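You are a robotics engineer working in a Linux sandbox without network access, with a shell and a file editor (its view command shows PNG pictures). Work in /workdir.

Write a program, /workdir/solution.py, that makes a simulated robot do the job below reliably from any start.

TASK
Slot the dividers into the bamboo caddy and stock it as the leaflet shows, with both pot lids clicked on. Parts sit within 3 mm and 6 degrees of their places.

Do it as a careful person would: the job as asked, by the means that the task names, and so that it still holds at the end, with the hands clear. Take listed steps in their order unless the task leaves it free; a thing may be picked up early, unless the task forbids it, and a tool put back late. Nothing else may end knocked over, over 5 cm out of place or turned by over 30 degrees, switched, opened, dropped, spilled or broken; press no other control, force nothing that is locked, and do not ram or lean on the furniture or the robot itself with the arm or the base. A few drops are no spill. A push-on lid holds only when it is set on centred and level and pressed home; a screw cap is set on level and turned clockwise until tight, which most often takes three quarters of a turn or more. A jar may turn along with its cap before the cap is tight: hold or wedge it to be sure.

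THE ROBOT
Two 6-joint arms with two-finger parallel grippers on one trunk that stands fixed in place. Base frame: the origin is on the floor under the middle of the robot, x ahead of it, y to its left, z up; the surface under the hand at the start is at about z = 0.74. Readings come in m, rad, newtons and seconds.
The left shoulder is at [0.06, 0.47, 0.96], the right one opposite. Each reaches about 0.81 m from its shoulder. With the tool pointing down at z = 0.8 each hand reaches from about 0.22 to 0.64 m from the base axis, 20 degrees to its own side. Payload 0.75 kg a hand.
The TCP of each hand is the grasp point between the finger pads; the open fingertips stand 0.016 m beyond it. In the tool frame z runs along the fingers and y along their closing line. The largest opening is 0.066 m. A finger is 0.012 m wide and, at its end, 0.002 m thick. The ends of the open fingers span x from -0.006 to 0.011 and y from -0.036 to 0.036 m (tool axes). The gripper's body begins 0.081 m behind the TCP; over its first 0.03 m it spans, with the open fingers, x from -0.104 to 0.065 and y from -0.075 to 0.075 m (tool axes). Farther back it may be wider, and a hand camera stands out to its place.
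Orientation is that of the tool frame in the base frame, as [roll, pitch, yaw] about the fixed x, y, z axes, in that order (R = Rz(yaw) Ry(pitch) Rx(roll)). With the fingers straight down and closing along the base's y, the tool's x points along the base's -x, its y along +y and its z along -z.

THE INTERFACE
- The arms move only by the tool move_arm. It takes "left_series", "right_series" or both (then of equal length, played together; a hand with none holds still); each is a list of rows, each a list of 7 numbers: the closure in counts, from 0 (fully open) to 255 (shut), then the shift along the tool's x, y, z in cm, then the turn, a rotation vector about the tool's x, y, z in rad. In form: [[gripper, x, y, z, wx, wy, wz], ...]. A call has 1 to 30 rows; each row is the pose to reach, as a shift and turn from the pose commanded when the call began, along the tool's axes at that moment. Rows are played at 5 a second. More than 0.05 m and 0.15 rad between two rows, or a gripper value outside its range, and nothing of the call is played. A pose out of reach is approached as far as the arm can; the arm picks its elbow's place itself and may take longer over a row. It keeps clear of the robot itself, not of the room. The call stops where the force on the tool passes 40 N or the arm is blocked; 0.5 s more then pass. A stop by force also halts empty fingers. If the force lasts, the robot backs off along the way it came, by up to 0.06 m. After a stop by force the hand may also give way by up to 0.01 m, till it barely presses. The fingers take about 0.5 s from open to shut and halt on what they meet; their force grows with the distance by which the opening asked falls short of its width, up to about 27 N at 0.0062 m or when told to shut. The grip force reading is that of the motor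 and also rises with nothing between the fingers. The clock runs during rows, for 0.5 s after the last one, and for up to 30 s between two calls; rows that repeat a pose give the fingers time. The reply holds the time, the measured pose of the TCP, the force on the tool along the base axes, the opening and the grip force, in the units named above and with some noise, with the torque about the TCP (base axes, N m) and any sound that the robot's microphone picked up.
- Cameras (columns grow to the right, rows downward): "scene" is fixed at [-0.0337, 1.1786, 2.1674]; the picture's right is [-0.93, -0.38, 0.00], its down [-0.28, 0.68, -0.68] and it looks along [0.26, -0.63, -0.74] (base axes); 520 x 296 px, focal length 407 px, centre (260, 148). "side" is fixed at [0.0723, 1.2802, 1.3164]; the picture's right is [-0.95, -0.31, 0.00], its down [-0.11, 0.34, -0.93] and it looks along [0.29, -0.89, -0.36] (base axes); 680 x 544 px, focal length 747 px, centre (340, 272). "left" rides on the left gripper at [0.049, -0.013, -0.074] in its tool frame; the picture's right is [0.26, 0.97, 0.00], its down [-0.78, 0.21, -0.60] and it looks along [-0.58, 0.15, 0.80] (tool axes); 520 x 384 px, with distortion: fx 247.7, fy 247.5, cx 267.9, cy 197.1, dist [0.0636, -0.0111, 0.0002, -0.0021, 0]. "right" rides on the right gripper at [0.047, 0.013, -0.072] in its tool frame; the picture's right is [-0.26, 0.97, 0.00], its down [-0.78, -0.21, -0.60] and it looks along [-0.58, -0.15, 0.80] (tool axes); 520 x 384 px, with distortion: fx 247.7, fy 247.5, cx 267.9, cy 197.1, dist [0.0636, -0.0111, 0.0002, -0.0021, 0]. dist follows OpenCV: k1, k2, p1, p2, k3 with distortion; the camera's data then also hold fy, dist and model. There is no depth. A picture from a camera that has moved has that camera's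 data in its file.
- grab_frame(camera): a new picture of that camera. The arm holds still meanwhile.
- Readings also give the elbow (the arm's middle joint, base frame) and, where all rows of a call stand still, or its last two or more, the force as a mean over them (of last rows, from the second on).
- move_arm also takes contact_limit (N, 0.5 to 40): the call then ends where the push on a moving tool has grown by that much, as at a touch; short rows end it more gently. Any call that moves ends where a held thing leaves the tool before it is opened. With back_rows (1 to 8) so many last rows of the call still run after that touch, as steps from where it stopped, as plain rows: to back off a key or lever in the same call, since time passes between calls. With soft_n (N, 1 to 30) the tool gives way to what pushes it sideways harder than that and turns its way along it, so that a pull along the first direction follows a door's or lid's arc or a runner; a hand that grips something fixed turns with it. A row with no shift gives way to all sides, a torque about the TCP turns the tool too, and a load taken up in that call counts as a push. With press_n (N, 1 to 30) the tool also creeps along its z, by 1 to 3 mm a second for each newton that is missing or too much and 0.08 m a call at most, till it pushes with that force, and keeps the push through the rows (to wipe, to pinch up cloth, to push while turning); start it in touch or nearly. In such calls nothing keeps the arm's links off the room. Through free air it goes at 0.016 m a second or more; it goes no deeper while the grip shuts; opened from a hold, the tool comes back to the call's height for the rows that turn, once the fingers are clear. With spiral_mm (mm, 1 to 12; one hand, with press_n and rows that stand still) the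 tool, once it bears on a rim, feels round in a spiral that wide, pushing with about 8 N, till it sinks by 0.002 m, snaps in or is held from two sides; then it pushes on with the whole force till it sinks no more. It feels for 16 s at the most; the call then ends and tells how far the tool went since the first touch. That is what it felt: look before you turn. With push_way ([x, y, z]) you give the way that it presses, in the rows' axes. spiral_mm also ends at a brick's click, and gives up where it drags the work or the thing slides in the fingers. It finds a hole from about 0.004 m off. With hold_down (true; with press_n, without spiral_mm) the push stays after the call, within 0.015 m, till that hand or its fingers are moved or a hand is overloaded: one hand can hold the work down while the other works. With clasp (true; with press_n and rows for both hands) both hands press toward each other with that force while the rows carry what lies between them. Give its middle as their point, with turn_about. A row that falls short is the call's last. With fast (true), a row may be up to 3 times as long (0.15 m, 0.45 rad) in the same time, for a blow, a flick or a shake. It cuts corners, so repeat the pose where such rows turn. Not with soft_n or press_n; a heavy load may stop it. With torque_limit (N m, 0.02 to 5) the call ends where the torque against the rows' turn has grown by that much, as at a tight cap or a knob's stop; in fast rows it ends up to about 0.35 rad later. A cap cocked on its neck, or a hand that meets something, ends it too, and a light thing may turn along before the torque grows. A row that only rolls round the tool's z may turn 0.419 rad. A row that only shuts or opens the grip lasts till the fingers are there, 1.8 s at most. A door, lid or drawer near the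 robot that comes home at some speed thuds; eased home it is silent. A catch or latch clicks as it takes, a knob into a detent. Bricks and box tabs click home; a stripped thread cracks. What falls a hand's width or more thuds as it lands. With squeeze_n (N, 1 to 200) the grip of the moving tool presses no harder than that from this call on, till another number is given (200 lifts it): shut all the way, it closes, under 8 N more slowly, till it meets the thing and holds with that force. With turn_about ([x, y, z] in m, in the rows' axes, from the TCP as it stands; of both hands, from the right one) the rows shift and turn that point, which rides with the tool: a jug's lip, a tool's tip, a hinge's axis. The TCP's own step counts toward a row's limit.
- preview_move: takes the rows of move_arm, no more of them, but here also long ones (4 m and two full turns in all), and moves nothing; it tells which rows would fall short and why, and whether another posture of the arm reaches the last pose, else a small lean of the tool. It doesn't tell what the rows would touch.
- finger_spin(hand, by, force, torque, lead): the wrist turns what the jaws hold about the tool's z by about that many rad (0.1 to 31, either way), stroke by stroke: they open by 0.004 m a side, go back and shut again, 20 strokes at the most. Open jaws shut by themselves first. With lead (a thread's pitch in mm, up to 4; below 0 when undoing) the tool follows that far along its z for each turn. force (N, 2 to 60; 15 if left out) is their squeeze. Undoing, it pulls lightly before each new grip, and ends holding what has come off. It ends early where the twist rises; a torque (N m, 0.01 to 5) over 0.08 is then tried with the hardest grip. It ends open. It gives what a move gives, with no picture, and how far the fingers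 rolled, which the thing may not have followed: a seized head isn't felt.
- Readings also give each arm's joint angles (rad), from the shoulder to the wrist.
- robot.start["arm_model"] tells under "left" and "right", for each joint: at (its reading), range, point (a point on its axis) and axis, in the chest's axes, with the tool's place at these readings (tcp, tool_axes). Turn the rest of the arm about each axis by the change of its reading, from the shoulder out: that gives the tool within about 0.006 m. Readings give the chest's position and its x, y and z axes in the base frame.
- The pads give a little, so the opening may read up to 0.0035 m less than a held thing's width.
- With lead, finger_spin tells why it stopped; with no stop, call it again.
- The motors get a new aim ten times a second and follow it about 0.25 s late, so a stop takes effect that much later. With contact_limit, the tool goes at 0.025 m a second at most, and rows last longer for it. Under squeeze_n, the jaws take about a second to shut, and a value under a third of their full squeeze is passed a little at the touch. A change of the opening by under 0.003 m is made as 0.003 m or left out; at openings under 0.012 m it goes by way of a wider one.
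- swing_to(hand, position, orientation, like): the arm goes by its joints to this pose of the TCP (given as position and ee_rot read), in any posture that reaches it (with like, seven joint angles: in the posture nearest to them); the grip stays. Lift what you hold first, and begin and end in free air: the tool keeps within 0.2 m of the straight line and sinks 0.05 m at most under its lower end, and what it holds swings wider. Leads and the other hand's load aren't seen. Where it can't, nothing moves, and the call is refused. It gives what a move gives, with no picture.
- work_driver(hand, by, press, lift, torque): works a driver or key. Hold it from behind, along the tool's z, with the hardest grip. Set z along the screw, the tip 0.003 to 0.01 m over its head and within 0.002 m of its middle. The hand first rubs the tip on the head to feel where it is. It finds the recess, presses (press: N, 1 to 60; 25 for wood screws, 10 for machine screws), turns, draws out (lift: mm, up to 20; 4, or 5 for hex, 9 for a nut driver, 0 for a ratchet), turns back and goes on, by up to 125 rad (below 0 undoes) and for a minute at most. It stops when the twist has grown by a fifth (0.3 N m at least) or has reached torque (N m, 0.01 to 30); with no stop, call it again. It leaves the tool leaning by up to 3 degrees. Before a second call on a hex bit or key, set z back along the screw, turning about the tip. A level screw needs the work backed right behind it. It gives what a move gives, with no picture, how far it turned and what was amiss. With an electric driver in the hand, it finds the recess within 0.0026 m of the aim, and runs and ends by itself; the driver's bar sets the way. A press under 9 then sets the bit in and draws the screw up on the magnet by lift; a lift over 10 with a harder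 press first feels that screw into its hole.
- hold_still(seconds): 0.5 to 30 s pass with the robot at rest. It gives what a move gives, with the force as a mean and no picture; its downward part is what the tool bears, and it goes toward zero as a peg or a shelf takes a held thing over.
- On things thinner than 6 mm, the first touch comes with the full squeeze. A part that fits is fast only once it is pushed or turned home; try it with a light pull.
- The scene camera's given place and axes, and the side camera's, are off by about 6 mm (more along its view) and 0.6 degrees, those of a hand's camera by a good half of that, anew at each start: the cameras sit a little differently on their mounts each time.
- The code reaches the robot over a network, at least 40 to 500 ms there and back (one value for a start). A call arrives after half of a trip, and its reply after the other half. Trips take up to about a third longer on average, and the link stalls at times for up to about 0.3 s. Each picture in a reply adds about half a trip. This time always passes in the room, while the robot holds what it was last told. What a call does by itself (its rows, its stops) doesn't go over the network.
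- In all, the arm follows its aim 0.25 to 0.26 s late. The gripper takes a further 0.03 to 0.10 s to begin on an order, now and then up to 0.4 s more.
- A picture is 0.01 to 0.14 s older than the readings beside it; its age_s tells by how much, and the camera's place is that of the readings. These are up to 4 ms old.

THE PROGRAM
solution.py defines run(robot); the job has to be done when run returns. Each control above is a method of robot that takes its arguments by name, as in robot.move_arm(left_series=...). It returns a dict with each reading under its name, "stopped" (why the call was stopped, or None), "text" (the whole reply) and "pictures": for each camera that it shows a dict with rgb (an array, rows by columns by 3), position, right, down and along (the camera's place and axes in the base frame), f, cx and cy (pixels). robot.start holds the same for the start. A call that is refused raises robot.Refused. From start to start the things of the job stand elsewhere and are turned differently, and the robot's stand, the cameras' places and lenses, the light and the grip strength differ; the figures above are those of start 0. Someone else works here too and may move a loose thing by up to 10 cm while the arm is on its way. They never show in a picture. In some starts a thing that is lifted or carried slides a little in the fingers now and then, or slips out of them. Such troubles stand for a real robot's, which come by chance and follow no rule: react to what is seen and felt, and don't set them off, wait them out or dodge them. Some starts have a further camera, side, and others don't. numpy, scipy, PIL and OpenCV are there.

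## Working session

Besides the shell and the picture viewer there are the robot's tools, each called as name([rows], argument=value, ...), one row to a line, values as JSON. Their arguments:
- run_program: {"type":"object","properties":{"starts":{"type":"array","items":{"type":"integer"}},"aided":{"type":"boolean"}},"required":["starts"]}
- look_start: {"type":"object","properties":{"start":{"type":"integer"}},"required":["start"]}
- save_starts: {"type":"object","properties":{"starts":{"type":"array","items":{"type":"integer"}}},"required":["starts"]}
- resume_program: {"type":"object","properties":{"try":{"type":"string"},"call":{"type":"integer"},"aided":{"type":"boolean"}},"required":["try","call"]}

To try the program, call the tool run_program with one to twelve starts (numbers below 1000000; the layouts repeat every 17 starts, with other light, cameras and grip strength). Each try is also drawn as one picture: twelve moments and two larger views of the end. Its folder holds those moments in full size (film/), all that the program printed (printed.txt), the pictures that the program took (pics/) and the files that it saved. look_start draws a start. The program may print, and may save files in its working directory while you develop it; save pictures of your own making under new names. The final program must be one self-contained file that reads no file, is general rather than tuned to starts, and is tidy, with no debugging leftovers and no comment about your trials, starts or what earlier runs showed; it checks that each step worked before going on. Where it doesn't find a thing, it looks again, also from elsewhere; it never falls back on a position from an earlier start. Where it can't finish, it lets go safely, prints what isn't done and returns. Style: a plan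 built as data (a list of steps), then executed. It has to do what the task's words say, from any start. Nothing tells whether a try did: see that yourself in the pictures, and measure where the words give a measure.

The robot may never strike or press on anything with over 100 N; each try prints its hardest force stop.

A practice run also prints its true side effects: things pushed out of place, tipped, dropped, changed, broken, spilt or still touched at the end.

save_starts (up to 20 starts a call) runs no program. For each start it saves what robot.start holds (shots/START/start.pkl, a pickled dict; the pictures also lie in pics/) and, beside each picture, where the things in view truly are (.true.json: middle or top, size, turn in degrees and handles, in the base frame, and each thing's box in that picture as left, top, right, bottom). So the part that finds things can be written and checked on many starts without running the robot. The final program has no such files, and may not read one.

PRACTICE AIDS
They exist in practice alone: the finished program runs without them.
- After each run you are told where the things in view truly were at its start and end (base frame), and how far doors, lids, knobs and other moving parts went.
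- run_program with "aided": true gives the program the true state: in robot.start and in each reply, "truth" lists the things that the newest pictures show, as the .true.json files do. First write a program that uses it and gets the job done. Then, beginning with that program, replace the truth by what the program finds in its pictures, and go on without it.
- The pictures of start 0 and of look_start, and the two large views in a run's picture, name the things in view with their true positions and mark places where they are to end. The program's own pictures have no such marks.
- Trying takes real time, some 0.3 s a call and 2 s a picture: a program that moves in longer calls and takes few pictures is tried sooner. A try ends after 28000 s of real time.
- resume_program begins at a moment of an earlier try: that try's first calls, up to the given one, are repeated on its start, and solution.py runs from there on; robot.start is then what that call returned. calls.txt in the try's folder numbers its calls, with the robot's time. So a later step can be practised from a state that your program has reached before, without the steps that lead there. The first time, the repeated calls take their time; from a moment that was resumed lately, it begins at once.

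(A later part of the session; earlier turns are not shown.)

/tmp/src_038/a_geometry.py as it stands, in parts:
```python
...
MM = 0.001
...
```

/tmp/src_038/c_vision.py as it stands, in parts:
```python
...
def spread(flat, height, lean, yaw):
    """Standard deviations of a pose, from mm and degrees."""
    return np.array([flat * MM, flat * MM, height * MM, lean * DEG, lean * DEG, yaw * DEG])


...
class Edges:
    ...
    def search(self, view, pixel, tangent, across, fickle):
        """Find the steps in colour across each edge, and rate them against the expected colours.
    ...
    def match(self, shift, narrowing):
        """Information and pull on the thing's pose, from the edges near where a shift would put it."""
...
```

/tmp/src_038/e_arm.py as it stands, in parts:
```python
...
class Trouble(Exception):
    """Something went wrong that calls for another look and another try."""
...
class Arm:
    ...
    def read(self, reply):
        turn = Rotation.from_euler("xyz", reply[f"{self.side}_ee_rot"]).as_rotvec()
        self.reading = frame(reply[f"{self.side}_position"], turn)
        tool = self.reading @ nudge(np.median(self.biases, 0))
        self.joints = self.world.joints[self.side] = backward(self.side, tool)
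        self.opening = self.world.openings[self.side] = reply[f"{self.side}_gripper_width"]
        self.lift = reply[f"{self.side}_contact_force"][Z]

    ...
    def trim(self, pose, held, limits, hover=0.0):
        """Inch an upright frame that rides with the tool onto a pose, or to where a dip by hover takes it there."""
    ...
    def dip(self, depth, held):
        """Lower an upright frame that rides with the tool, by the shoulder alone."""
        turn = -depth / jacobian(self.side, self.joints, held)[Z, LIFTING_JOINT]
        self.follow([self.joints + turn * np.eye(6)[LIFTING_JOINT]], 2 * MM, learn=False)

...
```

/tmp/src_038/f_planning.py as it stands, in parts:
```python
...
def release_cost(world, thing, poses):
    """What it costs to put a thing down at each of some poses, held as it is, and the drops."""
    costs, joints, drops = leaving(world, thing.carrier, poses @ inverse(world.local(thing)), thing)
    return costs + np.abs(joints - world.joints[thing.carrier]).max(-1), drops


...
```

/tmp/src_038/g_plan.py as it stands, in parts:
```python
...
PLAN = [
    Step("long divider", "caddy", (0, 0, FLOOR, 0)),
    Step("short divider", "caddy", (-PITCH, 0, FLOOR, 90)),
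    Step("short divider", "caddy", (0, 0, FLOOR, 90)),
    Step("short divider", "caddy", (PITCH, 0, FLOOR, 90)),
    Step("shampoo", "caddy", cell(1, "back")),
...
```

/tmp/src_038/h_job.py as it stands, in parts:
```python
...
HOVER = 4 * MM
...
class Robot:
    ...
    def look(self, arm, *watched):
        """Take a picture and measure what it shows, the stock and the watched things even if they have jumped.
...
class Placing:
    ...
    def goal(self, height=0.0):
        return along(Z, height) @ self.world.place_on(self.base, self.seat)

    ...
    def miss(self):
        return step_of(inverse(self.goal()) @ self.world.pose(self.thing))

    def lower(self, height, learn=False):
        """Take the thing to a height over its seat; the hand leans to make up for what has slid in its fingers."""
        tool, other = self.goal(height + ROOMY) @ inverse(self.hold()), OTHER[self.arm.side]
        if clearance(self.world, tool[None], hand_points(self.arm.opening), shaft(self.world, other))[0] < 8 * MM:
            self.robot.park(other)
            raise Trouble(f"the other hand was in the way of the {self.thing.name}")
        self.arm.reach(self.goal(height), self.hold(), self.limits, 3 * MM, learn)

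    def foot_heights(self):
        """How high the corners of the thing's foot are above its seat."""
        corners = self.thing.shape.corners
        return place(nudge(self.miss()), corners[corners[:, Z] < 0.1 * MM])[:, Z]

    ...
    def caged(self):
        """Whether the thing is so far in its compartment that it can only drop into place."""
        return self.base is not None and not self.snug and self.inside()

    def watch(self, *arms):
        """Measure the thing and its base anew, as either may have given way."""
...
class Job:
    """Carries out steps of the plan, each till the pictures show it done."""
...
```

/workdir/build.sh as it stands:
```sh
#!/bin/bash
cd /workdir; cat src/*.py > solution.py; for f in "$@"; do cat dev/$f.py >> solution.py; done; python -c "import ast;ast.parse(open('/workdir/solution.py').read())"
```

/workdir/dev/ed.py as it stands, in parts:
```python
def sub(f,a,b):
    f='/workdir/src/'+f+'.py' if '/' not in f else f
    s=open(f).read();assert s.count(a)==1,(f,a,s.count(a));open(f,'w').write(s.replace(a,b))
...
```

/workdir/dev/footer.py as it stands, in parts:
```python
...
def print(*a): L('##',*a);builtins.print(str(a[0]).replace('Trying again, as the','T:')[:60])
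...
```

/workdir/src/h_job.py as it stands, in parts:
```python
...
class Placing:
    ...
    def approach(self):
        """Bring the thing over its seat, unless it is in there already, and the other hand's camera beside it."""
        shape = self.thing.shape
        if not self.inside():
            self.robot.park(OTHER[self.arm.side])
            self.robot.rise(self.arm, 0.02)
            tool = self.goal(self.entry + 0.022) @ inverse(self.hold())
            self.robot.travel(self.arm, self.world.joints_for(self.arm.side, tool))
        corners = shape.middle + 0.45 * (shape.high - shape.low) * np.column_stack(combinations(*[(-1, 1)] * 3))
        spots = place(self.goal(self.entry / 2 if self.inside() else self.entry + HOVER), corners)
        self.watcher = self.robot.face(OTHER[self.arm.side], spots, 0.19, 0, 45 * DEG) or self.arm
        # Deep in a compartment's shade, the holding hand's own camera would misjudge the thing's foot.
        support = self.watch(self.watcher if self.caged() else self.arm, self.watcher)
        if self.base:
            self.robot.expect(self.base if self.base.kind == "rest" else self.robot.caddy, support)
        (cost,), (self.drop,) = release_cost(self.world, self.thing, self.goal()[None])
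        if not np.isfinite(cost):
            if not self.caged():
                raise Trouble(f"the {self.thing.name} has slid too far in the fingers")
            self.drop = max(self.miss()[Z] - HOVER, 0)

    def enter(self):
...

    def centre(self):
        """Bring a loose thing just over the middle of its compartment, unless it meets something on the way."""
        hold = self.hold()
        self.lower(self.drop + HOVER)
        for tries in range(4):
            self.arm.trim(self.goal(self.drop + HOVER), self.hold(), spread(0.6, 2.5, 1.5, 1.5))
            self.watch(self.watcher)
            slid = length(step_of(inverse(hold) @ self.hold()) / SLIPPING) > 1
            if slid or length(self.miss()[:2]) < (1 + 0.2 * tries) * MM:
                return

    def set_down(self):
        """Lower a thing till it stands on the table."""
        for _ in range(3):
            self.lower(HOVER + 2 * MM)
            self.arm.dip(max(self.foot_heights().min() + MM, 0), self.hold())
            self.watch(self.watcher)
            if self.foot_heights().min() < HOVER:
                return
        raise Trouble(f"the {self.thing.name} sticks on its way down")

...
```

```bash
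cd /workdir && awk '/PICK conditioner/{p=1} /PICK (shower|lotion|swab|pad|lid|bath|sham)/{p=0} /INSPECT/{print; p=0} p' runs/039_start17005/log.txt | cut -c1-200 | head -170
```

```text
PICK conditioner left tilt 30 ^ [-1.3 4.8 90.4] call 270 t 514.9
  look 64 l conditioner=100 | err [1.6 -0.7 -0.0] tilt 0 z [0.0 90.0]
    reach z=116.3 [-0.9 0.3 -0.1 0.1 -0.5 0.0] F [-9 17  2]
  look 65 l conditioner=100 | err [1.8 -1.0 -0.1] tilt 0 z [0.0 90.0]
    reach z=106.3 [1.7 -0.3 -1.7 0.3 -0.1 0.2] F [ 1 -2  5]
    trim 1
    reach z=95.3 [-0.7 0.5 0.8 0.2 -0.2 -0.3] F [-2  5  4]
    reach z=90.3 [1.0 -0.3 -0.9 0.3 0.1 -0.2] F [ 3 -4  5]
    fingers -> 22.1 15.1
PLACE conditioner caddy [-25.5 25.5 8.0] call 285
    reach z=110.9 [-1.5 -0.0 0.2 0.1 -0.3 0.3] F [ 1  1 -9]
  look 66 l conditioner=86 | rel [-0.4 3.6 56.4 1.3 0.5 0.3] hand [-0.4 0.9 0.2 0.3] | err [2.3 -1.4 -0.2] tilt 0 z [64.0 155.0]
  look 67 r conditioner=91 | rel [-0.2 4.4 56.6 1.9 0.4 0.2] hand [-0.2 1.7 0.4 0.3] | err [2.6 -1.1 0.0] tilt 0 z [64.0 155.0]
    reach z=51.5 [-1.1 0.4 0.5 0.3 0.1 0.1] F [ 2 -2  6]
    trim 2
    dip 7.2 went 7.4 [-5  4  2]
    reach z=35.5 [-0.1 -0.1 0.4 0.3 0.0 0.1] F [-7  5  4]
  look 68 r conditioner=79 | rel [0.0 -0.0 27.1 0.1 -0.1 0.0] hand [-0.1 1.6 0.1 0.2] | err [2.7 -1.0 0.6] tilt 1 z [35.0 126.0]
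    reach z=12.5 [1.8 -0.5 0.1 0.2 0.1 -0.3] F [-6  5  4]
    trim 4
  look 69 r conditioner=79 | rel [0.1 -0.9 6.3 -0.4 0.1 -0.7] hand [0.1 0.6 -0.1 -0.0] | err [3.0 -0.5 -0.2] tilt 1 z [15.0 105.0]
  LETGO drop 0
    reach z=130.4 [-1.4 2.2 0.2 -0.1 0.0 -0.0] F [-1  0 -9]
  look 70 l conditioner=100 | rel [-0.7 -3.2 -0.0 0.0 -0.0 -0.7] | err [2.2 -0.6 0.4] tilt 0 z [8.0 98.0]
  look 71 r conditioner=82 | rel [-0.8 -3.3 -0.2 0.0 -0.0 -0.7] | err [2.1 -0.8 0.3] tilt 0 z [8.0 98.0]
PICK conditioner left tilt 12 ^ [-0.5 1.8 90.4] call 308 t 585.0
  look 72 l conditioner=100 | err [2.0 -0.9 0.3] tilt 0 z [8.0 98.0]
    reach z=124.7 [-0.8 1.1 1.2 -0.2 -0.3 0.3] F [1 0 5]
  look 73 l conditioner=97 | err [2.2 -1.1 0.3] tilt 0 z [8.0 98.0]
    reach z=114.7 [0.9 -1.0 -0.9 0.3 0.2 0.1] F [-1  2  5]
    trim 1
    reach z=103.7 [0.7 1.2 2.1 -0.3 0.0 -0.3] F [ 3 -3  6]
    reach z=98.7 [-1.6 1.0 3.0 -0.3 -0.5 -0.2] F [-2  3  3]
    fingers -> 22.7 12.6
PLACE conditioner caddy [-25.5 25.5 8.0] call 321
  look 74 r conditioner=75 | rel [-2.3 -2.0 -0.5 1.3 0.5 -0.7] hand [-0.7 2.0 -0.4 0.4] | err [3.3 -0.1 -0.1] tilt 1 z [8.0 98.0]
    reach z=12.5 [-1.4 -0.7 -3.3 0.1 0.2 -0.0] F [ 15 -13  -6]
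    trim 8
  look 75 r conditioner=66 | rel [-1.0 3.3 2.3 1.8 0.5 -0.0] hand [-1.5 4.6 -0.9 1.0] | err [3.5 0.4 -0.2] tilt 2 z [10.0 102.0]
  LETGO drop 0
    reach z=123.7 [-0.1 1.1 -0.4 0.0 -0.2 -0.0] F [ 0  1 -9]
  look 76 l conditioner=98 | rel [-1.9 -1.8 -0.0 0.0 -0.0 -0.0] | err [2.0 -0.9 0.5] tilt 0 z [8.0 98.0]
  look 77 r conditioner=84 | rel [-1.9 -1.9 -0.1 0.0 -0.0 -0.0] | err [2.2 -1.0 0.4] tilt 0 z [8.0 98.0]
PICK conditioner left tilt 12 ^ [-0.5 1.8 90.4] call 338 t 639.0
  look 78 l conditioner=98 | err [2.2 -1.2 0.4] tilt 0 z [8.0 98.0]
    reach z=124.8 [-0.5 -0.1 -0.7 0.3 -0.2 0.5] F [1 0 5]
  look 79 l conditioner=94 | err [2.3 -1.3 0.4] tilt 0 z [8.0 98.0]
    reach z=114.8 [1.0 0.5 -0.6 -0.2 0.0 -0.2] F [0 1 4]
    trim 1
    reach z=103.8 [-0.6 1.1 1.4 -0.5 -0.1 0.2] F [-1  0  5]
    reach z=98.8 [-0.2 -0.6 0.0 -0.1 -0.1 0.1] F [ 3 -3  5]
    fingers -> 22.0 14.4
PLACE conditioner caddy [-25.5 25.5 8.0] call 351
  look 80 r conditioner=74 | rel [-1.8 -0.6 -0.4 1.2 0.4 -0.0] hand [-0.6 1.7 -0.4 0.4] | err [2.8 -0.5 0.1] tilt 0 z [8.0 98.0]
    reach z=12.5 [-2.6 1.6 -3.6 0.5 1.0 -0.1] F [ 5 -6 -8]
    trim 5
  look 81 r conditioner=68 | rel [0.0 -0.4 4.2 0.1 0.4 -0.3] hand [-0.6 1.6 -0.3 0.4] | err [1.8 -0.9 -0.3] tilt 1 z [12.0 103.0]
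  LETGO drop 0
    reach z=127.9 [-0.1 -0.4 -1.2 0.1 0.1 -0.1] F [ 0 -1 -8]
  look 82 l conditioner=96 | rel [0.5 -2.1 -0.0 -0.0 -0.0 -0.3] | err [2.5 -1.8 0.4] tilt 0 z [8.0 98.0]
  look 83 r conditioner=82 | rel [0.5 -2.2 -0.1 -0.0 -0.0 -0.3] | err [2.5 -1.8 0.4] tilt 0 z [8.0 98.0]
INSPECT False call 873
PICK conditioner left tilt 12 ^ [-0.9 1.6 90.4] call 873 t 1624.4
  look 197 l conditioner=100 | err [2.4 -1.4 0.0] tilt 0 z [8.0 98.0]
    reach z=124.4 [2.7 -0.9 -3.3 0.5 0.6 0.0] F [-1  1  4]
  look 198 l shortd1=22 conditioner=97 | err [2.6 -1.7 0.0] tilt 0 z [8.0 98.0]
    reach z=114.4 [2.3 -0.7 -3.1 0.5 0.5 -0.2] F [ 2 -1  5]
    trim 1
    reach z=103.4 [1.1 0.0 0.3 -0.0 0.1 -0.1] F [ 3 -4  4]
    reach z=98.4 [-0.3 -0.5 -0.5 0.1 -0.3 0.1] F [-3  3  4]
    fingers -> 22.0 14.4
PLACE conditioner caddy [-25.5 25.5 8.0] call 886
  look 199 r conditioner=71 | rel [1.0 -2.0 0.2 -0.3 -0.3 -0.3] hand [0.1 -0.3 0.6 -0.2] | err [2.0 -1.5 0.6] tilt 0 z [8.0 98.0]
    reach z=12.4 [-0.6 1.5 -3.7 0.3 0.0 0.0] F [10 -9 -7]
    trim 5
  look 200 r conditioner=72 | rel [0.0 0.5 3.0 0.9 -0.1 0.3] hand [-0.2 0.2 0.3 0.1] | err [2.5 -0.9 0.3] tilt 0 z [11.0 101.0]
  LETGO drop 0
    reach z=124.6 [-3.0 1.3 0.6 -0.1 -0.5 0.1] F [ 0  1 -9]
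  look 201 l longd=41 shortd1=38 conditioner=94 | rel [-2.2 0.3 -0.0 -0.0 -0.0 0.3] | err [2.6 -1.5 0.4] tilt 0 z [8.0 98.0]
  look 202 r conditioner=89 | rel [-2.3 0.3 -0.0 -0.0 -0.0 0.3] | err [2.6 -1.5 0.3] tilt 0 z [8.0 98.0]
PICK conditioner left tilt 12 ^ [-0.9 1.6 90.4] call 900 t 1673.5
  look 203 l longd=38 conditioner=100 | err [2.2 -1.3 0.3] tilt 0 z [8.0 98.0]
    reach z=124.7 [1.2 -0.6 -0.0 0.1 0.1 -0.1] F [ 2 -2  5]
  look 204 l conditioner=96 | err [2.6 -1.6 0.3] tilt 0 z [8.0 98.0]
    reach z=114.7 [0.6 0.4 -0.9 0.0 0.0 0.1] F [ 2 -2  6]
    trim 1
    reach z=103.7 [-0.9 0.1 0.4 -0.1 -0.6 0.2] F [-4  4  4]
    reach z=98.7 [1.0 -0.6 -0.7 0.2 -0.1 0.2] F [ 4 -2  5]
    fingers -> 22.0 14.5
PLACE conditioner caddy [-25.5 25.5 8.0] call 913
  look 205 r conditioner=83 | rel [-1.3 0.4 0.1 -0.7 -0.6 0.3] hand [0.2 -0.6 0.1 -0.4] | err [3.2 -1.3 0.5] tilt 0 z [8.0 98.0]
    reach z=12.4 [-1.8 2.3 -1.8 0.1 0.4 0.0] F [-14  12   0]
    trim 1
  look 206 r conditioner=76 | rel [-0.2 1.6 4.9 1.1 0.5 -0.0] hand [-0.5 0.7 -0.1 0.2] | err [2.1 -1.0 0.3] tilt 1 z [13.0 104.0]
  LETGO drop 0
    reach z=132.4 [-0.9 1.1 -0.8 0.0 0.1 -0.0] F [ 0  1 -8]
  look 207 l shortd1=40 conditioner=94 | rel [-1.8 0.6 -0.0 0.0 -0.0 -0.0] | err [2.1 -1.3 0.4] tilt 0 z [8.0 98.0]
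  look 208 r conditioner=76 | rel [-2.0 0.7 -0.1 0.0 -0.0 -0.0] | err [1.9 -1.3 0.3] tilt 0 z [8.0 98.0]
PICK conditioner left tilt 12 ^ [-0.9 1.6 90.4] call 923 t 1713.4
  look 209 l conditioner=93 | err [1.7 -1.1 0.3] tilt 0 z [8.0 98.0]
    reach z=124.7 [-0.9 0.3 0.7 0.1 0.0 0.1] F [-2  2  3]
  look 210 l conditioner=100 | err [1.9 -1.3 0.3] tilt 0 z [8.0 98.0]
    reach z=114.7 [0.3 0.7 0.5 -0.1 -0.2 -0.1] F [-1  1  5]
    trim 1
    reach z=103.7 [0.3 -1.5 -0.3 0.3 0.0 -0.0] F [ 3 -2  6]
    reach z=98.7 [0.2 0.1 -0.7 -0.2 -0.3 -0.3] F [ 2 -2  6]
    fingers -> 22.0 14.8
PLACE conditioner caddy [-25.5 25.5 8.0] call 936
  look 211 r conditioner=87 | rel [-2.6 -0.7 -0.2 -0.7 -0.1 -0.1] hand [0.4 -0.7 -0.2 -0.3] | err [2.1 -1.8 0.1] tilt 0 z [8.0 98.0]
    reach z=12.4 [-3.8 1.7 -4.3 -0.1 0.5 -0.1] F [-13  12  -1]
    trim 5
  look 212 r conditioner=86 | rel [-0.6 0.2 3.2 0.2 0.2 -0.1] hand [0.1 -0.3 -0.1 -0.1] | err [2.4 -2.2 -0.4] tilt 1 z [11.0 102.0]
  LETGO drop 0
    reach z=127.2 [-2.6 0.6 0.9 -0.1 -0.7 0.1] F [ 0  0 -9]
  look 213 l longd=42 conditioner=91 | rel [-0.5 1.8 0.0 -0.0 -0.0 -0.1] | err [2.6 -1.5 0.4] tilt 0 z [8.0 98.0]
  look 214 r conditioner=86 | rel [-0.6 1.8 0.0 0.0 -0.0 -0.1] | err [2.6 -1.4 0.4] tilt 0 z [8.0 98.0]
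INSPECT False call 1003
PICK conditioner left tilt 0 v [0.0 0.0 89.5] call 1003 t 1876.3
  look 229 l conditioner=98 | err [1.7 -1.0 0.1] tilt 0 z [8.0 98.0]
    reach z=123.6 [0.7 0.2 -4.2 -0.0 0.4 0.2] F [ 2 -3  5]
  look 230 l conditioner=87 | err [2.1 -1.2 0.1] tilt 0 z [8.0 98.0]
    reach z=113.6 [0.5 0.4 0.1 -0.2 -0.1 0.2] F [-4  3  5]
    trim 1
    reach z=102.6 [-0.2 -0.2 -0.2 0.1 -0.1 0.1] F [-2  3  4]
    reach z=97.6 [-0.9 0.2 1.0 0.0 -0.5 -0.2] F [-7  7  3]
    fingers -> 22.1 14.4
PLACE conditioner caddy [-25.5 25.5 8.0] call 1017
  look 231 r conditioner=62 | rel [-1.2 2.8 -0.4 0.7 0.8 -0.1] hand [-0.8 0.8 -0.2 0.7] | err [1.7 -0.1 -0.1] tilt 0 z [8.0 98.0]
    reach z=12.4 [-2.3 1.3 -4.7 0.7 0.8 -0.1] F [ 1  2 -8]
    trim 4
  look 232 r conditioner=58 | rel [-0.1 0.2 4.6 0.7 0.4 0.0] hand [-1.0 1.1 -0.1 1.0] | err [1.8 -0.9 -0.1] tilt 1 z [13.0 104.0]
  LETGO drop 0
    reach z=126.7 [-1.9 0.5 -0.9 -0.1 -0.3 -0.0] F [ 0  0 -8]
  look 233 l conditioner=95 | rel [3.2 -1.8 -0.0 -0.0 0.0 0.0] | err [2.4 -1.1 0.3] tilt 0 z [8.0 98.0]
  look 234 r conditioner=71 | rel [3.1 -1.8 -0.1 -0.0 0.0 0.0] | err [2.3 -1.1 0.3] tilt 0 z [8.0 98.0]
PICK conditioner left tilt 12 ^ [-0.9 1.6 90.4] call 1030 t 1924.4
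  look 235 l conditioner=96 | err [2.3 -1.0 0.3] tilt 0 z [8.0 98.0]
    reach z=124.7 [-1.3 1.5 0.9 -0.3 -0.4 -0.1] F [-5  5  3]
  look 236 l conditioner=92 | err [2.4 -1.1 0.3] tilt 0 z [8.0 98.0]
    reach z=114.7 [-0.5 -1.5 0.5 0.1 0.1 -0.0] F [-2  2  3]
    trim 1
    reach z=103.7 [-0.6 -0.6 1.3 -0.4 -0.3 0.1] F [-8  7  1]
    reach z=98.7 [0.9 -0.4 -1.3 0.1 0.1 -0.1] F [ 3 -2  5]
    fingers -> 22.0 14.6
PLACE conditioner caddy [-25.5 25.5 8.0] call 1043
  look 237 r conditioner=72 | rel [2.9 -1.0 -0.1 0.4 0.2 -0.0] hand [-0.5 0.7 -0.1 0.3] | err [2.4 -0.5 0.2] tilt 0 z [8.0 98.0]
    reach z=12.4 [0.3 0.0 -0.5 0.4 -0.1 -0.0] F [ 16 -13  -5]
    trim 0
  look 238 r conditioner=68 | rel [0.4 -0.2 3.7 0.3 -0.0 -0.0] hand [-0.5 0.4 0.2 0.3] | err [2.0 -1.1 0.1] tilt 0 z [12.0 102.0]
  LETGO drop 0
    reach z=128.4 [-2.6 0.8 1.5 0.0 -0.5 0.1] F [ 0  1 -9]
  look 239 l conditioner=90 | rel [1.5 -0.4 -0.0 -0.0 -0.0 -0.0] | err [2.0 -1.2 0.3] tilt 0 z [8.0 98.0]
  look 240 r conditioner=71 | rel [1.4 -0.4 -0.0 -0.0 0.0 -0.0] | err [2.0 -1.2 0.3] tilt 0 z [8.0 98.0]
  look 241 l 
  look 242 l 
  look 243 l 
  look 244 r 
  look 245 r 
  look 246 r 
INSPECT True call 1071
```

```bash
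cd /workdir && cat > dev/rel.py <<'EOF'
import re,glob,sys,numpy as np
R=[]
for f in sorted(glob.glob('runs/0*/log.txt')):
    if int(f[5:8])<int(sys.argv[1]): continue
    L=open(f).read().split('\n');name=None
    for i,l in enumerate(L):
        m=re.match(r'PICK (.*) (left|right) tilt (\d+) (.)',l)
        if m: tilt=int(m[3]);side=m[2];first=None
        m=re.match(r'PLACE (.*) caddy',l)
        if m: name=m[1];pre=None;first=None
        elif l.startswith('PLACE'): name=None
        m=re.search(r'rel \[([^\]]*)\]',l)
        if m:
            pre=np.array(m[1].split(),float);first=pre if first is None else first
            e=re.search(r'err \[([^\]]*)\] tilt (\d+) z \[(\S+) ',l);pe=e
        if 'LETGO' in l and name and 'divider' not in name and pre is not None:
            post=[x for x in L[i+1:i+6] if 'rel [' in x][:2]
            if post:
                p=np.array(re.search(r'rel \[([^\]]*)\]',post[-1])[1].split(),float)
                kind='box' if 'box' in name else 'pot' if 'pot' in name else 'bottle'
                R.append((kind,tilt,first[2]<5,pre,p,f,i))
for kind in('bottle','box','pot'):
    A=[r for r in R if r[0]==kind];z=np.array([r[3][2] for r in A]);s=np.array([np.hypot(*(r[4]-r[3])[:2]) for r in A]);e=np.array([np.hypot(*r[4][:2]) for r in A]);t=np.array([r[1] for r in A]);lean=np.array([np.hypot(*r[3][3:5]) for r in A]);ag=np.array([r[2] for r in A]);pr=np.array([np.hypot(*r[3][:2]) for r in A])
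    print(kind,len(A),'pre',np.percentile(pr,[50,90]).round(1),'shift',np.percentile(s,[50,90]).round(1),'final',np.percentile(e,[50,90]).round(1),'>1.8',(e>1.8).mean().round(2))
    def show(n,k):
        if k.sum(): print('   ',n,k.sum(),'shift',np.percentile(s[k],[50,90]).round(1),'final>1.8',(e[k]>1.8).mean().round(2))
    for a,b in((-5,1),(1,2),(2,3),(3,4),(4,5),(5,6),(6,8),(8,40)): show('z %d-%d'%(a,b),(z>=a)&(z<b))
    for a in sorted(set(t)): show('tilt %d'%a,t==a)
    for a,b in((0,.4),(.4,.8),(.8,1.5),(1.5,20)): show('lean %.1f'%a,(lean>=a)&(lean<b))
    show('again',ag);show('first',~ag)
EOF
python dev/rel.py 20
```

```text
bottle 221 pre [0.7 1.4] shift [0.9 2.5] final [1.2 2.7] >1.8 0.29
    z -5-1 18 shift [0.4 0.9] final>1.8 0.28
    z 1-2 11 shift [0.7 2. ] final>1.8 0.18
    z 2-3 37 shift [0.9 2.4] final>1.8 0.16
    z 3-4 73 shift [1.  2.4] final>1.8 0.22
    z 4-5 67 shift [1.3 2.8] final>1.8 0.4
    z 5-6 11 shift [1.1 2.5] final>1.8 0.36
    z 6-8 4 shift [1.9 2.6] final>1.8 0.75
    tilt 0 44 shift [1.1 3.6] final>1.8 0.34
    tilt 12 65 shift [1.  2.6] final>1.8 0.28
    tilt 22 44 shift [0.9 2.2] final>1.8 0.23
    tilt 30 26 shift [0.7 2.4] final>1.8 0.38
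    tilt 37 23 shift [1.1 2. ] final>1.8 0.22
    tilt 44 11 shift [0.7 1.6] final>1.8 0.36
    tilt 56 5 shift [0.4 0.8] final>1.8 0.0
    tilt 90 2 shift [1.9 2.8] final>1.8 0.5
    tilt 105 1 shift [0.4 0.4] final>1.8 0.0
    lean 0.0 85 shift [1.  2.3] final>1.8 0.24
    lean 0.4 90 shift [0.9 2.4] final>1.8 0.28
    lean 0.8 37 shift [1.3 2.7] final>1.8 0.3
    lean 1.5 9 shift [1.1 6.9] final>1.8 0.78
    again 91 shift [1.1 3.1] final>1.8 0.3
    first 130 shift [0.9 2.4] final>1.8 0.28
box 85 pre [0.7 2. ] shift [1.  2.3] final [1.2 2.6] >1.8 0.28
    z -5-1 4 shift [0.9 7.3] final>1.8 0.5
    z 1-2 1 shift [2.2 2.2] final>1.8 0.0
    z 2-3 3 shift [0.8 1. ] final>1.8 0.0
    z 3-4 10 shift [1.  2.1] final>1.8 0.3
    z 4-5 10 shift [0.7 1.6] final>1.8 0.1
    z 5-6 4 shift [1.4 1.6] final>1.8 0.25
    z 8-40 53 shift [1.  2.4] final>1.8 0.32
    tilt 0 16 shift [1.2 2.1] final>1.8 0.19
    tilt 12 12 shift [1.  2.1] final>1.8 0.17
    tilt 22 25 shift [0.9 2.4] final>1.8 0.32
    tilt 30 15 shift [1.1 2.6] final>1.8 0.47
    tilt 37 6 shift [0.6 1.6] final>1.8 0.17
    tilt 44 9 shift [0.9 3.4] final>1.8 0.33
    tilt 90 2 shift [1.2 1.6] final>1.8 0.0
    lean 0.0 33 shift [0.9 2.1] final>1.8 0.18
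    lean 0.4 27 shift [1.  2.2] final>1.8 0.26
    lean 0.8 18 shift [1.3 2.5] final>1.8 0.22
    lean 1.5 7 shift [0.7 1.5] final>1.8 1.0
    again 18 shift [1.2 1.9] final>1.8 0.33
    first 67 shift [1.  2.4] final>1.8 0.27
pot 114 pre [0.6 1.5] shift [0.8 2.4] final [1.  2.1] >1.8 0.18
    z -5-1 8 shift [0.9 1.3] final>1.8 0.0
    z 1-2 2 shift [0.6 0.9] final>1.8 0.0
    z 2-3 17 shift [0.6 1.6] final>1.8 0.12
    z 3-4 36 shift [0.9 1.8] final>1.8 0.11
    z 4-5 27 shift [0.8 2.8] final>1.8 0.22
    z 5-6 9 shift [0.8 2.1] final>1.8 0.11
    z 6-8 1 shift [2.3 2.3] final>1.8 1.0
    z 8-40 14 shift [1.3 2.4] final>1.8 0.43
    tilt 0 7 shift [0.7 1.5] final>1.8 0.14
    tilt 12 39 shift [0.8 2.3] final>1.8 0.18
    tilt 22 14 shift [1.  2.9] final>1.8 0.14
    tilt 30 18 shift [0.9 2.2] final>1.8 0.17
    tilt 37 26 shift [0.8 1.5] final>1.8 0.19
    tilt 44 4 shift [1.6 2.6] final>1.8 0.25
    tilt 90 6 shift [1.4 4.1] final>1.8 0.17
    lean 0.0 43 shift [0.8 2.2] final>1.8 0.16
    lean 0.4 47 shift [0.8 1.9] final>1.8 0.15
    lean 0.8 14 shift [0.7 3.1] final>1.8 0.21
    lean 1.5 10 shift [1.7 3.7] final>1.8 0.3
    again 42 shift [0.8 1.4] final>1.8 0.07
    first 72 shift [1.  2.7] final>1.8 0.24
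```

```bash
cd /workdir && for s in 17000 17009 17005; do d=runs/038_start$s; cat $d/printed.txt | cut -c1-200; wc -l $d/calls.txt; ls $d/pics | grep -c png; done; tail -75 runs/038_start17000/calls.txt | cut -c1-170; ls runs/038_start17000/pics | tail -6
```

```text
Not done: shower gel on the caddy
1182 runs/038_start17000/calls.txt
308
Not done: bath cube box on the caddy
1374 runs/038_start17009/calls.txt
357
Trying again, as the shower cap box isn't where it was.
The caddy is stocked and both lids are clicked on.
1483 runs/038_start17005/calls.txt
383
1108 2181.3 s grab_frame
1109 2183.8 s move_arm
1110 2186.1 s move_arm
1111 2186.2 s grab_frame
1112 2186.9 s grab_frame
1113 2192.6 s move_arm
1114 2194.5 s move_arm
1115 2196.4 s move_arm
1116 2198.1 s move_arm
1117 2198.3 s grab_frame
1118 2202.3 s move_arm
1119 2204.2 s move_arm
1120 2204.4 s grab_frame
1121 2206.4 s move_arm
1122 2208.5 s move_arm
1123 2210.0 s move_arm
1124 2211.5 s move_arm
1125 2213.8 s move_arm
1126 2218.3 s move_arm
1127 2218.4 s grab_frame
1128 2221.1 s move_arm
1129 2222.8 s move_arm
1130 2224.2 s move_arm
1131 2225.7 s move_arm
1132 2225.9 s grab_frame
1133 2228.3 s move_arm
1134 2230.6 s move_arm
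1135 2230.8 s grab_frame
1136 2231.5 s grab_frame
1137 2236.9 s move_arm
1138 2238.8 s move_arm
1139 2240.5 s move_arm
1140 2240.7 s grab_frame
1141 2244.6 s move_arm
1142 2246.3 s move_arm
1143 2246.5 s grab_frame
1144 2248.4 s move_arm
1145 2250.1 s move_arm
1146 2251.4 s move_arm
1147 2252.7 s move_arm
1148 2255.0 s move_arm
1149 2260.0 s move_arm
1150 2260.9 s move_arm
1151 2261.1 s grab_frame
1152 2263.4 s move_arm
1153 2264.9 s move_arm
1154 2266.6 s move_arm
1155 2268.3 s move_arm
1156 2269.8 s move_arm
1157 2271.1 s move_arm
1158 2271.3 s grab_frame
1159 2273.4 s move_arm
1160 2275.7 s move_arm
1161 2275.9 s grab_frame
1162 2276.6 s grab_frame
1163 2281.5 s move_arm
1164 2284.2 s move_arm
1165 2286.1 s move_arm
1166 2286.3 s grab_frame
1167 2291.7 s move_arm
1168 2294.2 s move_arm
1169 2294.4 s grab_frame
1170 2297.9 s move_arm
1171 2298.1 s grab_frame
1172 2303.3 s move_arm
1173 2304.2 s move_arm
1174 2309.0 s move_arm
1175 2313.3 s move_arm
1176 2313.5 s grab_frame
1177 2317.0 s move_arm
1178 2317.2 s grab_frame
1179 2320.3 s move_arm
1180 2320.5 s grab_frame
1181 2325.8 s move_arm
1182 2329.8 s move_arm
987_left.json
987_left.png
990_left.json
990_left.png
998_right.json
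998_right.png
```

```bash
cd /workdir && cat > dev/mont.py <<'EOF'
import sys,glob,cv2,numpy as np
d=sys.argv[1];I=[]
for n in sys.argv[2:]:
    f=[x for x in glob.glob(f'runs/{d}/pics/*_*.png') if int(x.split('/')[-1].split('_')[0])==int(n)][0];i=cv2.imread(f);cv2.putText(i,f.split('/')[-1],(5,18),0,.6,(0,0,255),2);I.append(i)
while len(I)%3: I.append(I[0]*0)
cv2.imwrite('/tmp/m.png',np.vstack([np.hstack(I[k:k+3]) for k in range(0,len(I),3)]))
EOF
python dev/mont.py 038_start17000 1127 1132 1136 1151 1158 1162 1135 1143 1161; grep grab runs/038_start17009/calls.txt | tail -26 | cut -d' ' -f1 | tr '\n' ' '
```

```text
1278 1287 1293 1296 1297 1301 1304 1310 1314 1317 1320 1323 1329 1334 1337 1340 1343 1349 1353 1356 1359 1362 1364 1368 1370 1372 Traceback (most recent call last):
  File "/workdir/dev/mont.py", line 4, in <module>
    f=[x for x in glob.glob(f'runs/{d}/pics/*_*.png') if int(x.split('/')[-1].split('_')[0])==int(n)][0];i=cv2.imread(f);cv2.putText(i,f.split('/')[-1],(5,18),0,.6,(0,0,255),2);I.append(i)
      ~~~~~~~~~~~~~~~~~~~~~~~~~~~~~~~~~~~~~~~~~~~~~~~~~~~~~~~~~~~~~~~~~~~~~~~~~~~~~~~~~~~~~~~~~~~~~~~^^^
IndexError: list index out of range
```

View /tmp/m.png

```text
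The path /tmp/m.png does not exist. Please provide a valid path.
```

```bash
cd /workdir && ls runs/038_start17000/pics | grep png | sort -n | tail -24 | tr '\n' ' '; echo; ls runs/038_start17009/pics | grep png | sort -n | tail -24 | tr '\n' ' '
```

```text
1153_left.png 1156_left.png 1164_right.png 1174_right.png 1177_left.png 1178_right.png 1183_left.png 1186_left.png 1194_right.png 1199_right.png 1202_left.png 1203_right.png 1207_left.png 1210_left.png 1218_right.png 1225_right.png 1228_left.png 1229_right.png 1233_left.png 1236_left.png 1238_left.png 1243_right.png 1245_right.png 1247_right.png 
1361_right.png 1364_left.png 1365_right.png 1369_left.png 1372_left.png 1378_left.png 1383_left.png 1386_left.png 1389_left.png 1392_left.png 1398_left.png 1403_left.png 1406_left.png 1409_left.png 1412_left.png 1418_left.png 1422_left.png 1425_left.png 1428_left.png 1431_left.png 1433_left.png 1437_right.png 1439_right.png 1441_right.png 
```

```bash
cd /workdir && python dev/mont.py 038_start17000 1194 1199 1203 1218 1225 1229 1202 1210 1228 && cp /tmp/m.png /tmp/m1.png && python dev/mont.py 038_start17009 1392 1398 1403 1406 1412 1418 1422 1425 1439
```

```text
(no output)
```

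View /tmp/m1.png

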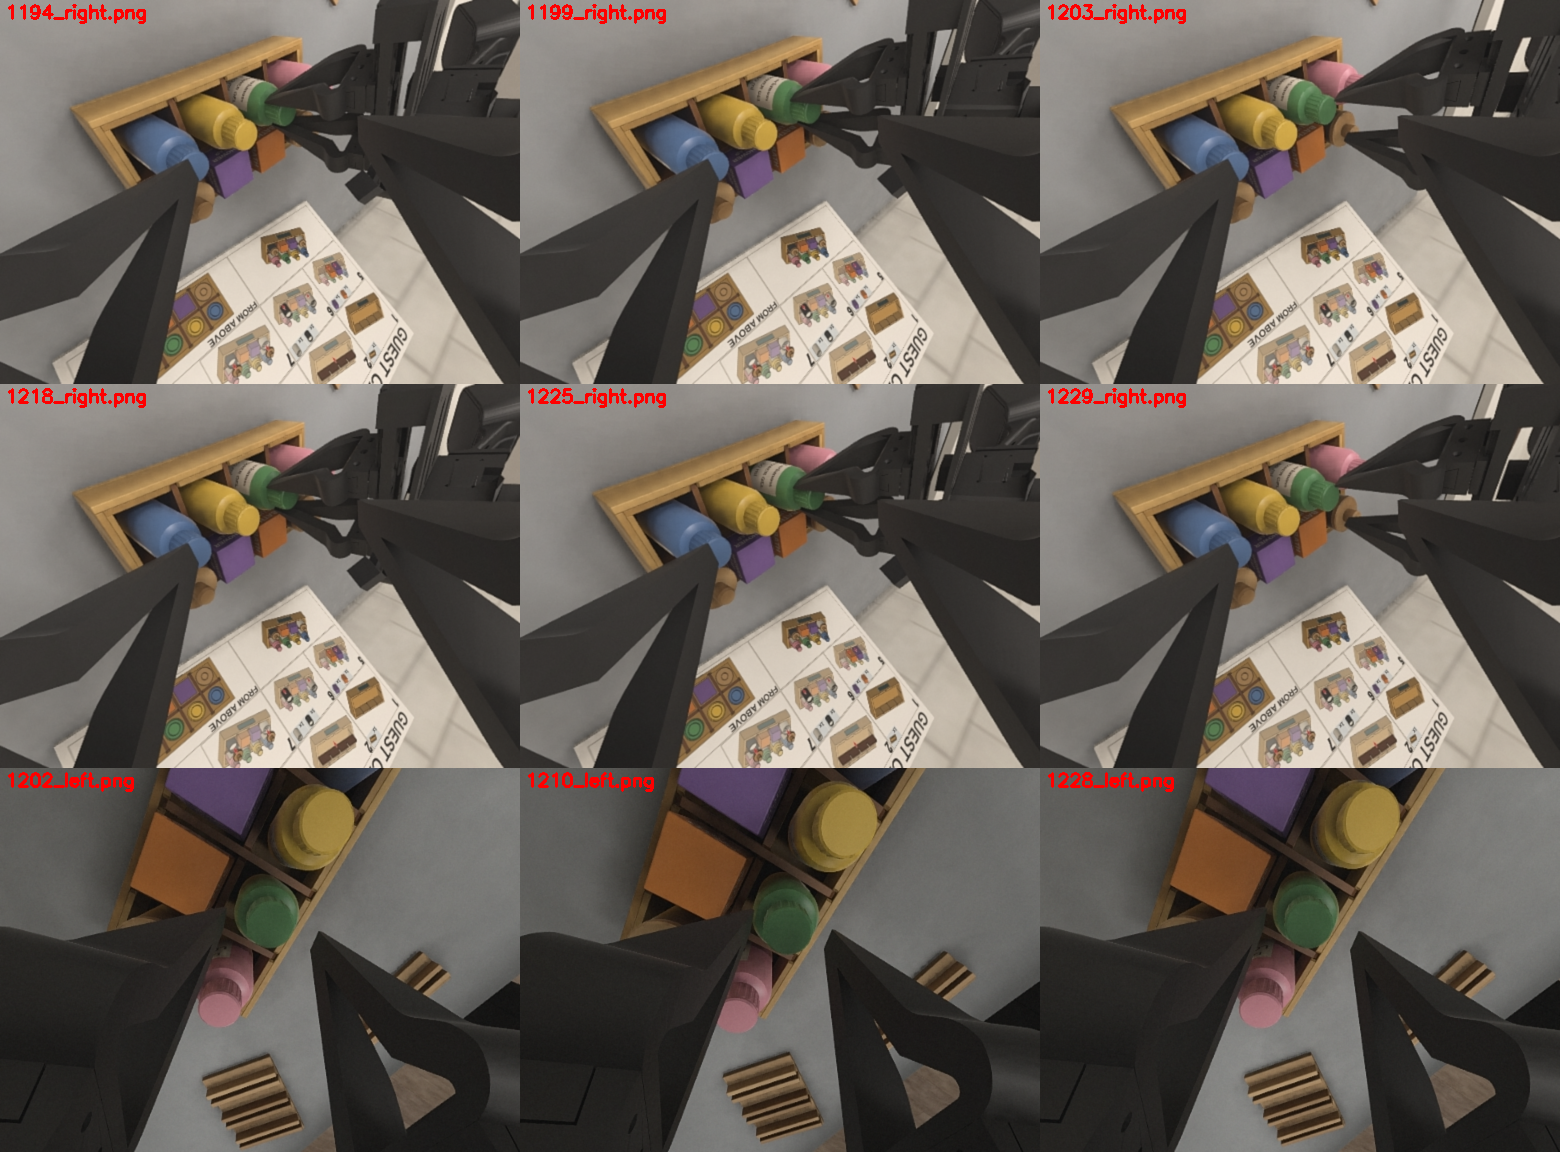

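View /tmp/m.png

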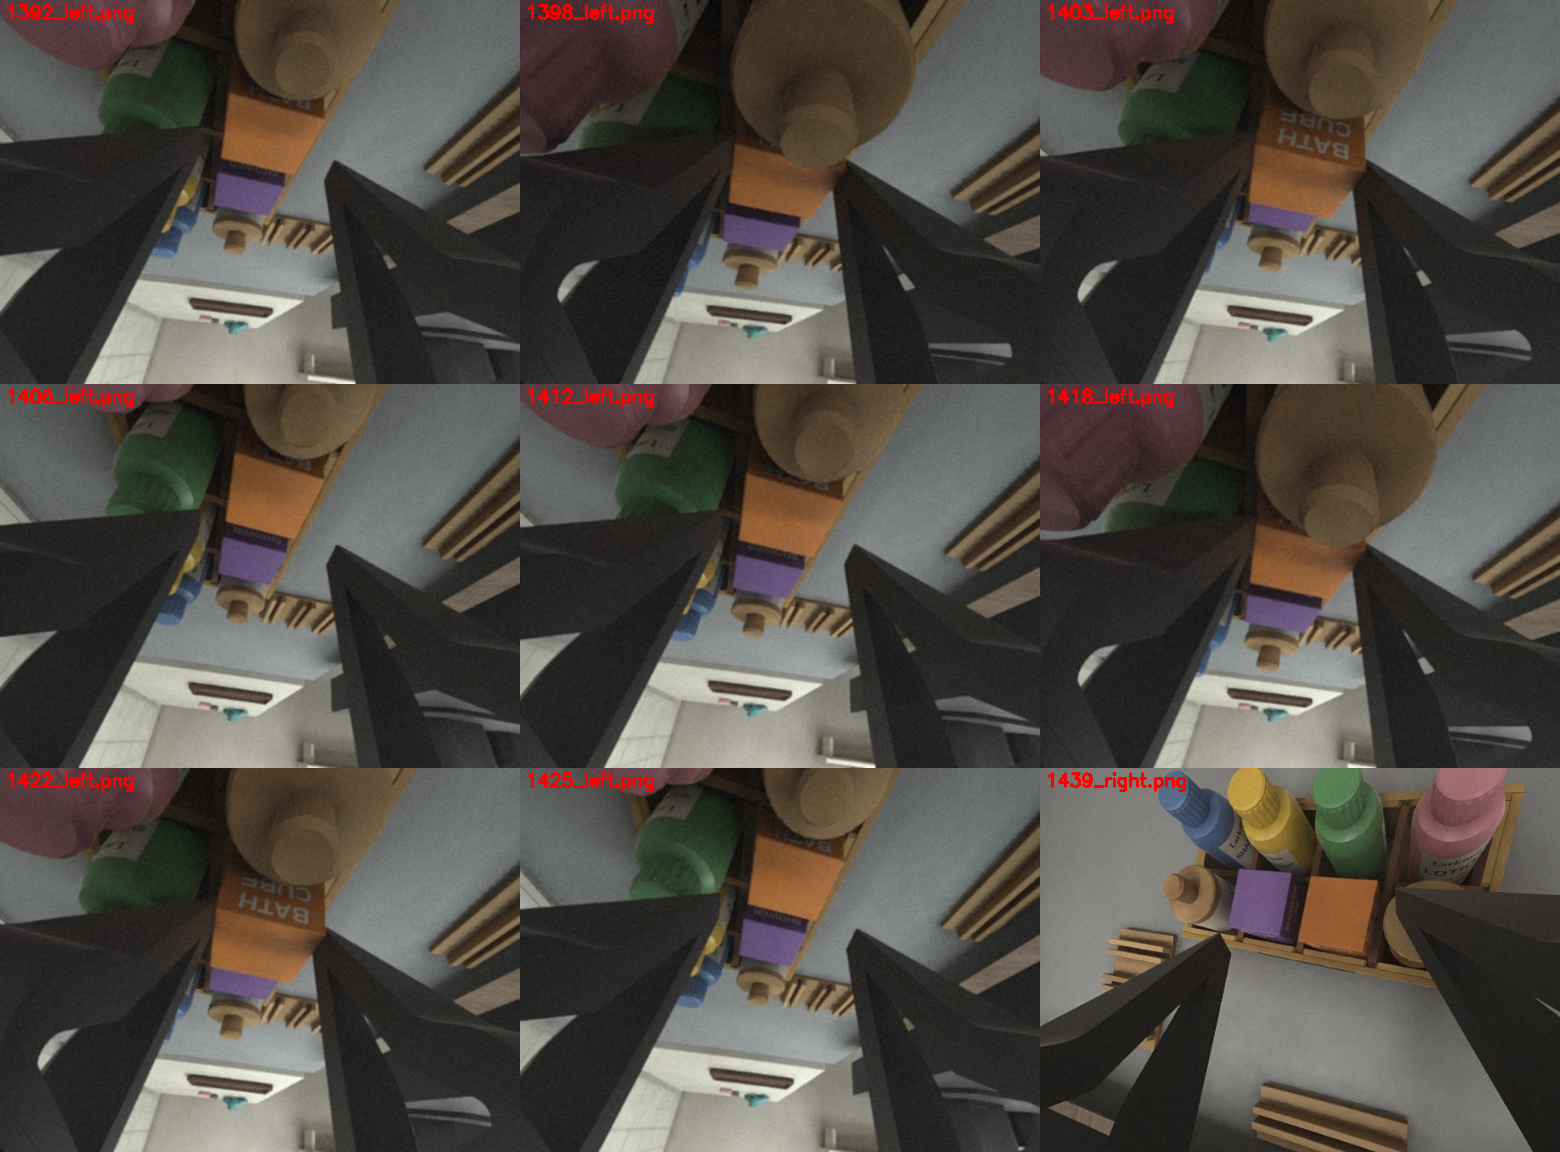

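```bash
cd /workdir/dev && python - <<'EOF'
from ed import *
sub('h_job','''        (cost,), (self.drop,) = release_cost(self.world, self.thing, self.goal()[None])
        if not np.isfinite(cost):
            if not self.caged():
                raise Trouble(f"the {self.thing.name} has slid too far in the fingers")
            self.drop = max(self.miss()[Z] - HOVER, 0)
''','''        (cost,), (drop,) = release_cost(self.world, self.thing, self.goal()[None])
        if not (np.isfinite(cost) or self.caged()):
            raise Trouble(f"the {self.thing.name} has slid too far in the fingers")
        self.drop = np.clip(self.miss()[Z], 0, drop if np.isfinite(cost) else np.inf)
''')
sub('h_job','''        """Bring a loose thing just over the middle of its compartment, unless it meets something on the way."""
        hold = self.hold()
        self.lower(self.drop + HOVER)
        for tries in range(4):
            self.arm.trim(self.goal(self.drop + HOVER), self.hold(), spread(0.6, 2.5, 1.5, 1.5))
            self.watch(self.watcher)
''','''        """Lower a loose thing in the middle of its compartment, unless it meets something on the way."""
        hold = self.hold()
        for tries in range(4):
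            self.lower(self.drop + HOVER)
            self.arm.trim(self.goal(self.drop), self.hold(), spread(0.6, 2, 1.5, 1.5), HOVER)
            self.touch_down()
''')
sub('h_job','''            self.lower(HOVER + 2 * MM)
            self.arm.dip(max(self.foot_heights().min() + MM, 0), self.hold())
            self.watch(self.watcher)
''','''            self.lower(HOVER + 2 * MM)
            self.touch_down(0)
''')
sub('h_job','''            self.touch_down()
''','''            self.touch_down(self.drop)
''')
sub('h_job','''    def centre(self):
''','''    def touch_down(self, height):
        """Dip till the thing's foot is just down to a height over its seat, and look."""
        self.arm.dip(max(self.foot_heights().min() - height + 0.7 * MM, 0), self.hold())
        self.watch(self.watcher)

    def centre(self):
''')
EOF
cd .. && cat dev/ed.py && cat > dev/tight.py <<'EOF'


# ======== practice: centre everything again and again
ROUNDS=2
_ins=Job.inspect
def _i2(j):
    for s in PLAN[4:10]+PLAN[13:14]+PLAN[15:]: object.__setattr__(s,'within',.6)
    return _ins(j)
Job.inspect=_i2
EOF
./build.sh footer tight && diff <(cat /tmp/src_038/*.py) <(cat src/*.py)
```

```text
def sub(f,a,b):
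    f='/workdir/src/'+f+'.py' if '/' not in f else f
    s=open(f).read();assert s.count(a)==1,(f,a,s.count(a));open(f,'w').write(s.replace(a,b))
def between(f,a,b,new):
    f='/workdir/src/'+f+'.py' if '/' not in f else f
    s=open(f).read();assert s.count(a)==1,(f,a,s.count(a));i=s.index(a);j=s.index(b,i+1) if b else len(s);open(f,'w').write(s[:i]+new+s[j:])
2063,2067c2063,2066
<         (cost,), (self.drop,) = release_cost(self.world, self.thing, self.goal()[None])
<         if not np.isfinite(cost):
<             if not self.caged():
<                 raise Trouble(f"the {self.thing.name} has slid too far in the fingers")
<             self.drop = max(self.miss()[Z] - HOVER, 0)
---
>         (cost,), (drop,) = release_cost(self.world, self.thing, self.goal()[None])
>         if not (np.isfinite(cost) or self.caged()):
>             raise Trouble(f"the {self.thing.name} has slid too far in the fingers")
>         self.drop = np.clip(self.miss()[Z], 0, drop if np.isfinite(cost) else np.inf)
2107a2107,2111
>     def touch_down(self, height):
>         """Dip till the thing's foot is just down to a height over its seat, and look."""
>         self.arm.dip(max(self.foot_heights().min() - height + 0.7 * MM, 0), self.hold())
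>         self.watch(self.watcher)
> 
2109c2113
<         """Bring a loose thing just over the middle of its compartment, unless it meets something on the way."""
---
>         """Lower a loose thing in the middle of its compartment, unless it meets something on the way."""
2111d2114
<         self.lower(self.drop + HOVER)
2113,2114c2116,2118
<             self.arm.trim(self.goal(self.drop + HOVER), self.hold(), spread(0.6, 2.5, 1.5, 1.5))
<             self.watch(self.watcher)
---
>             self.lower(self.drop + HOVER)
>             self.arm.trim(self.goal(self.drop), self.hold(), spread(0.6, 2, 1.5, 1.5), HOVER)
>             self.touch_down(self.drop)
2123,2124c2127
<             self.arm.dip(max(self.foot_heights().min() + MM, 0), self.hold())
<             self.watch(self.watcher)
---
>             self.touch_down(0)
```

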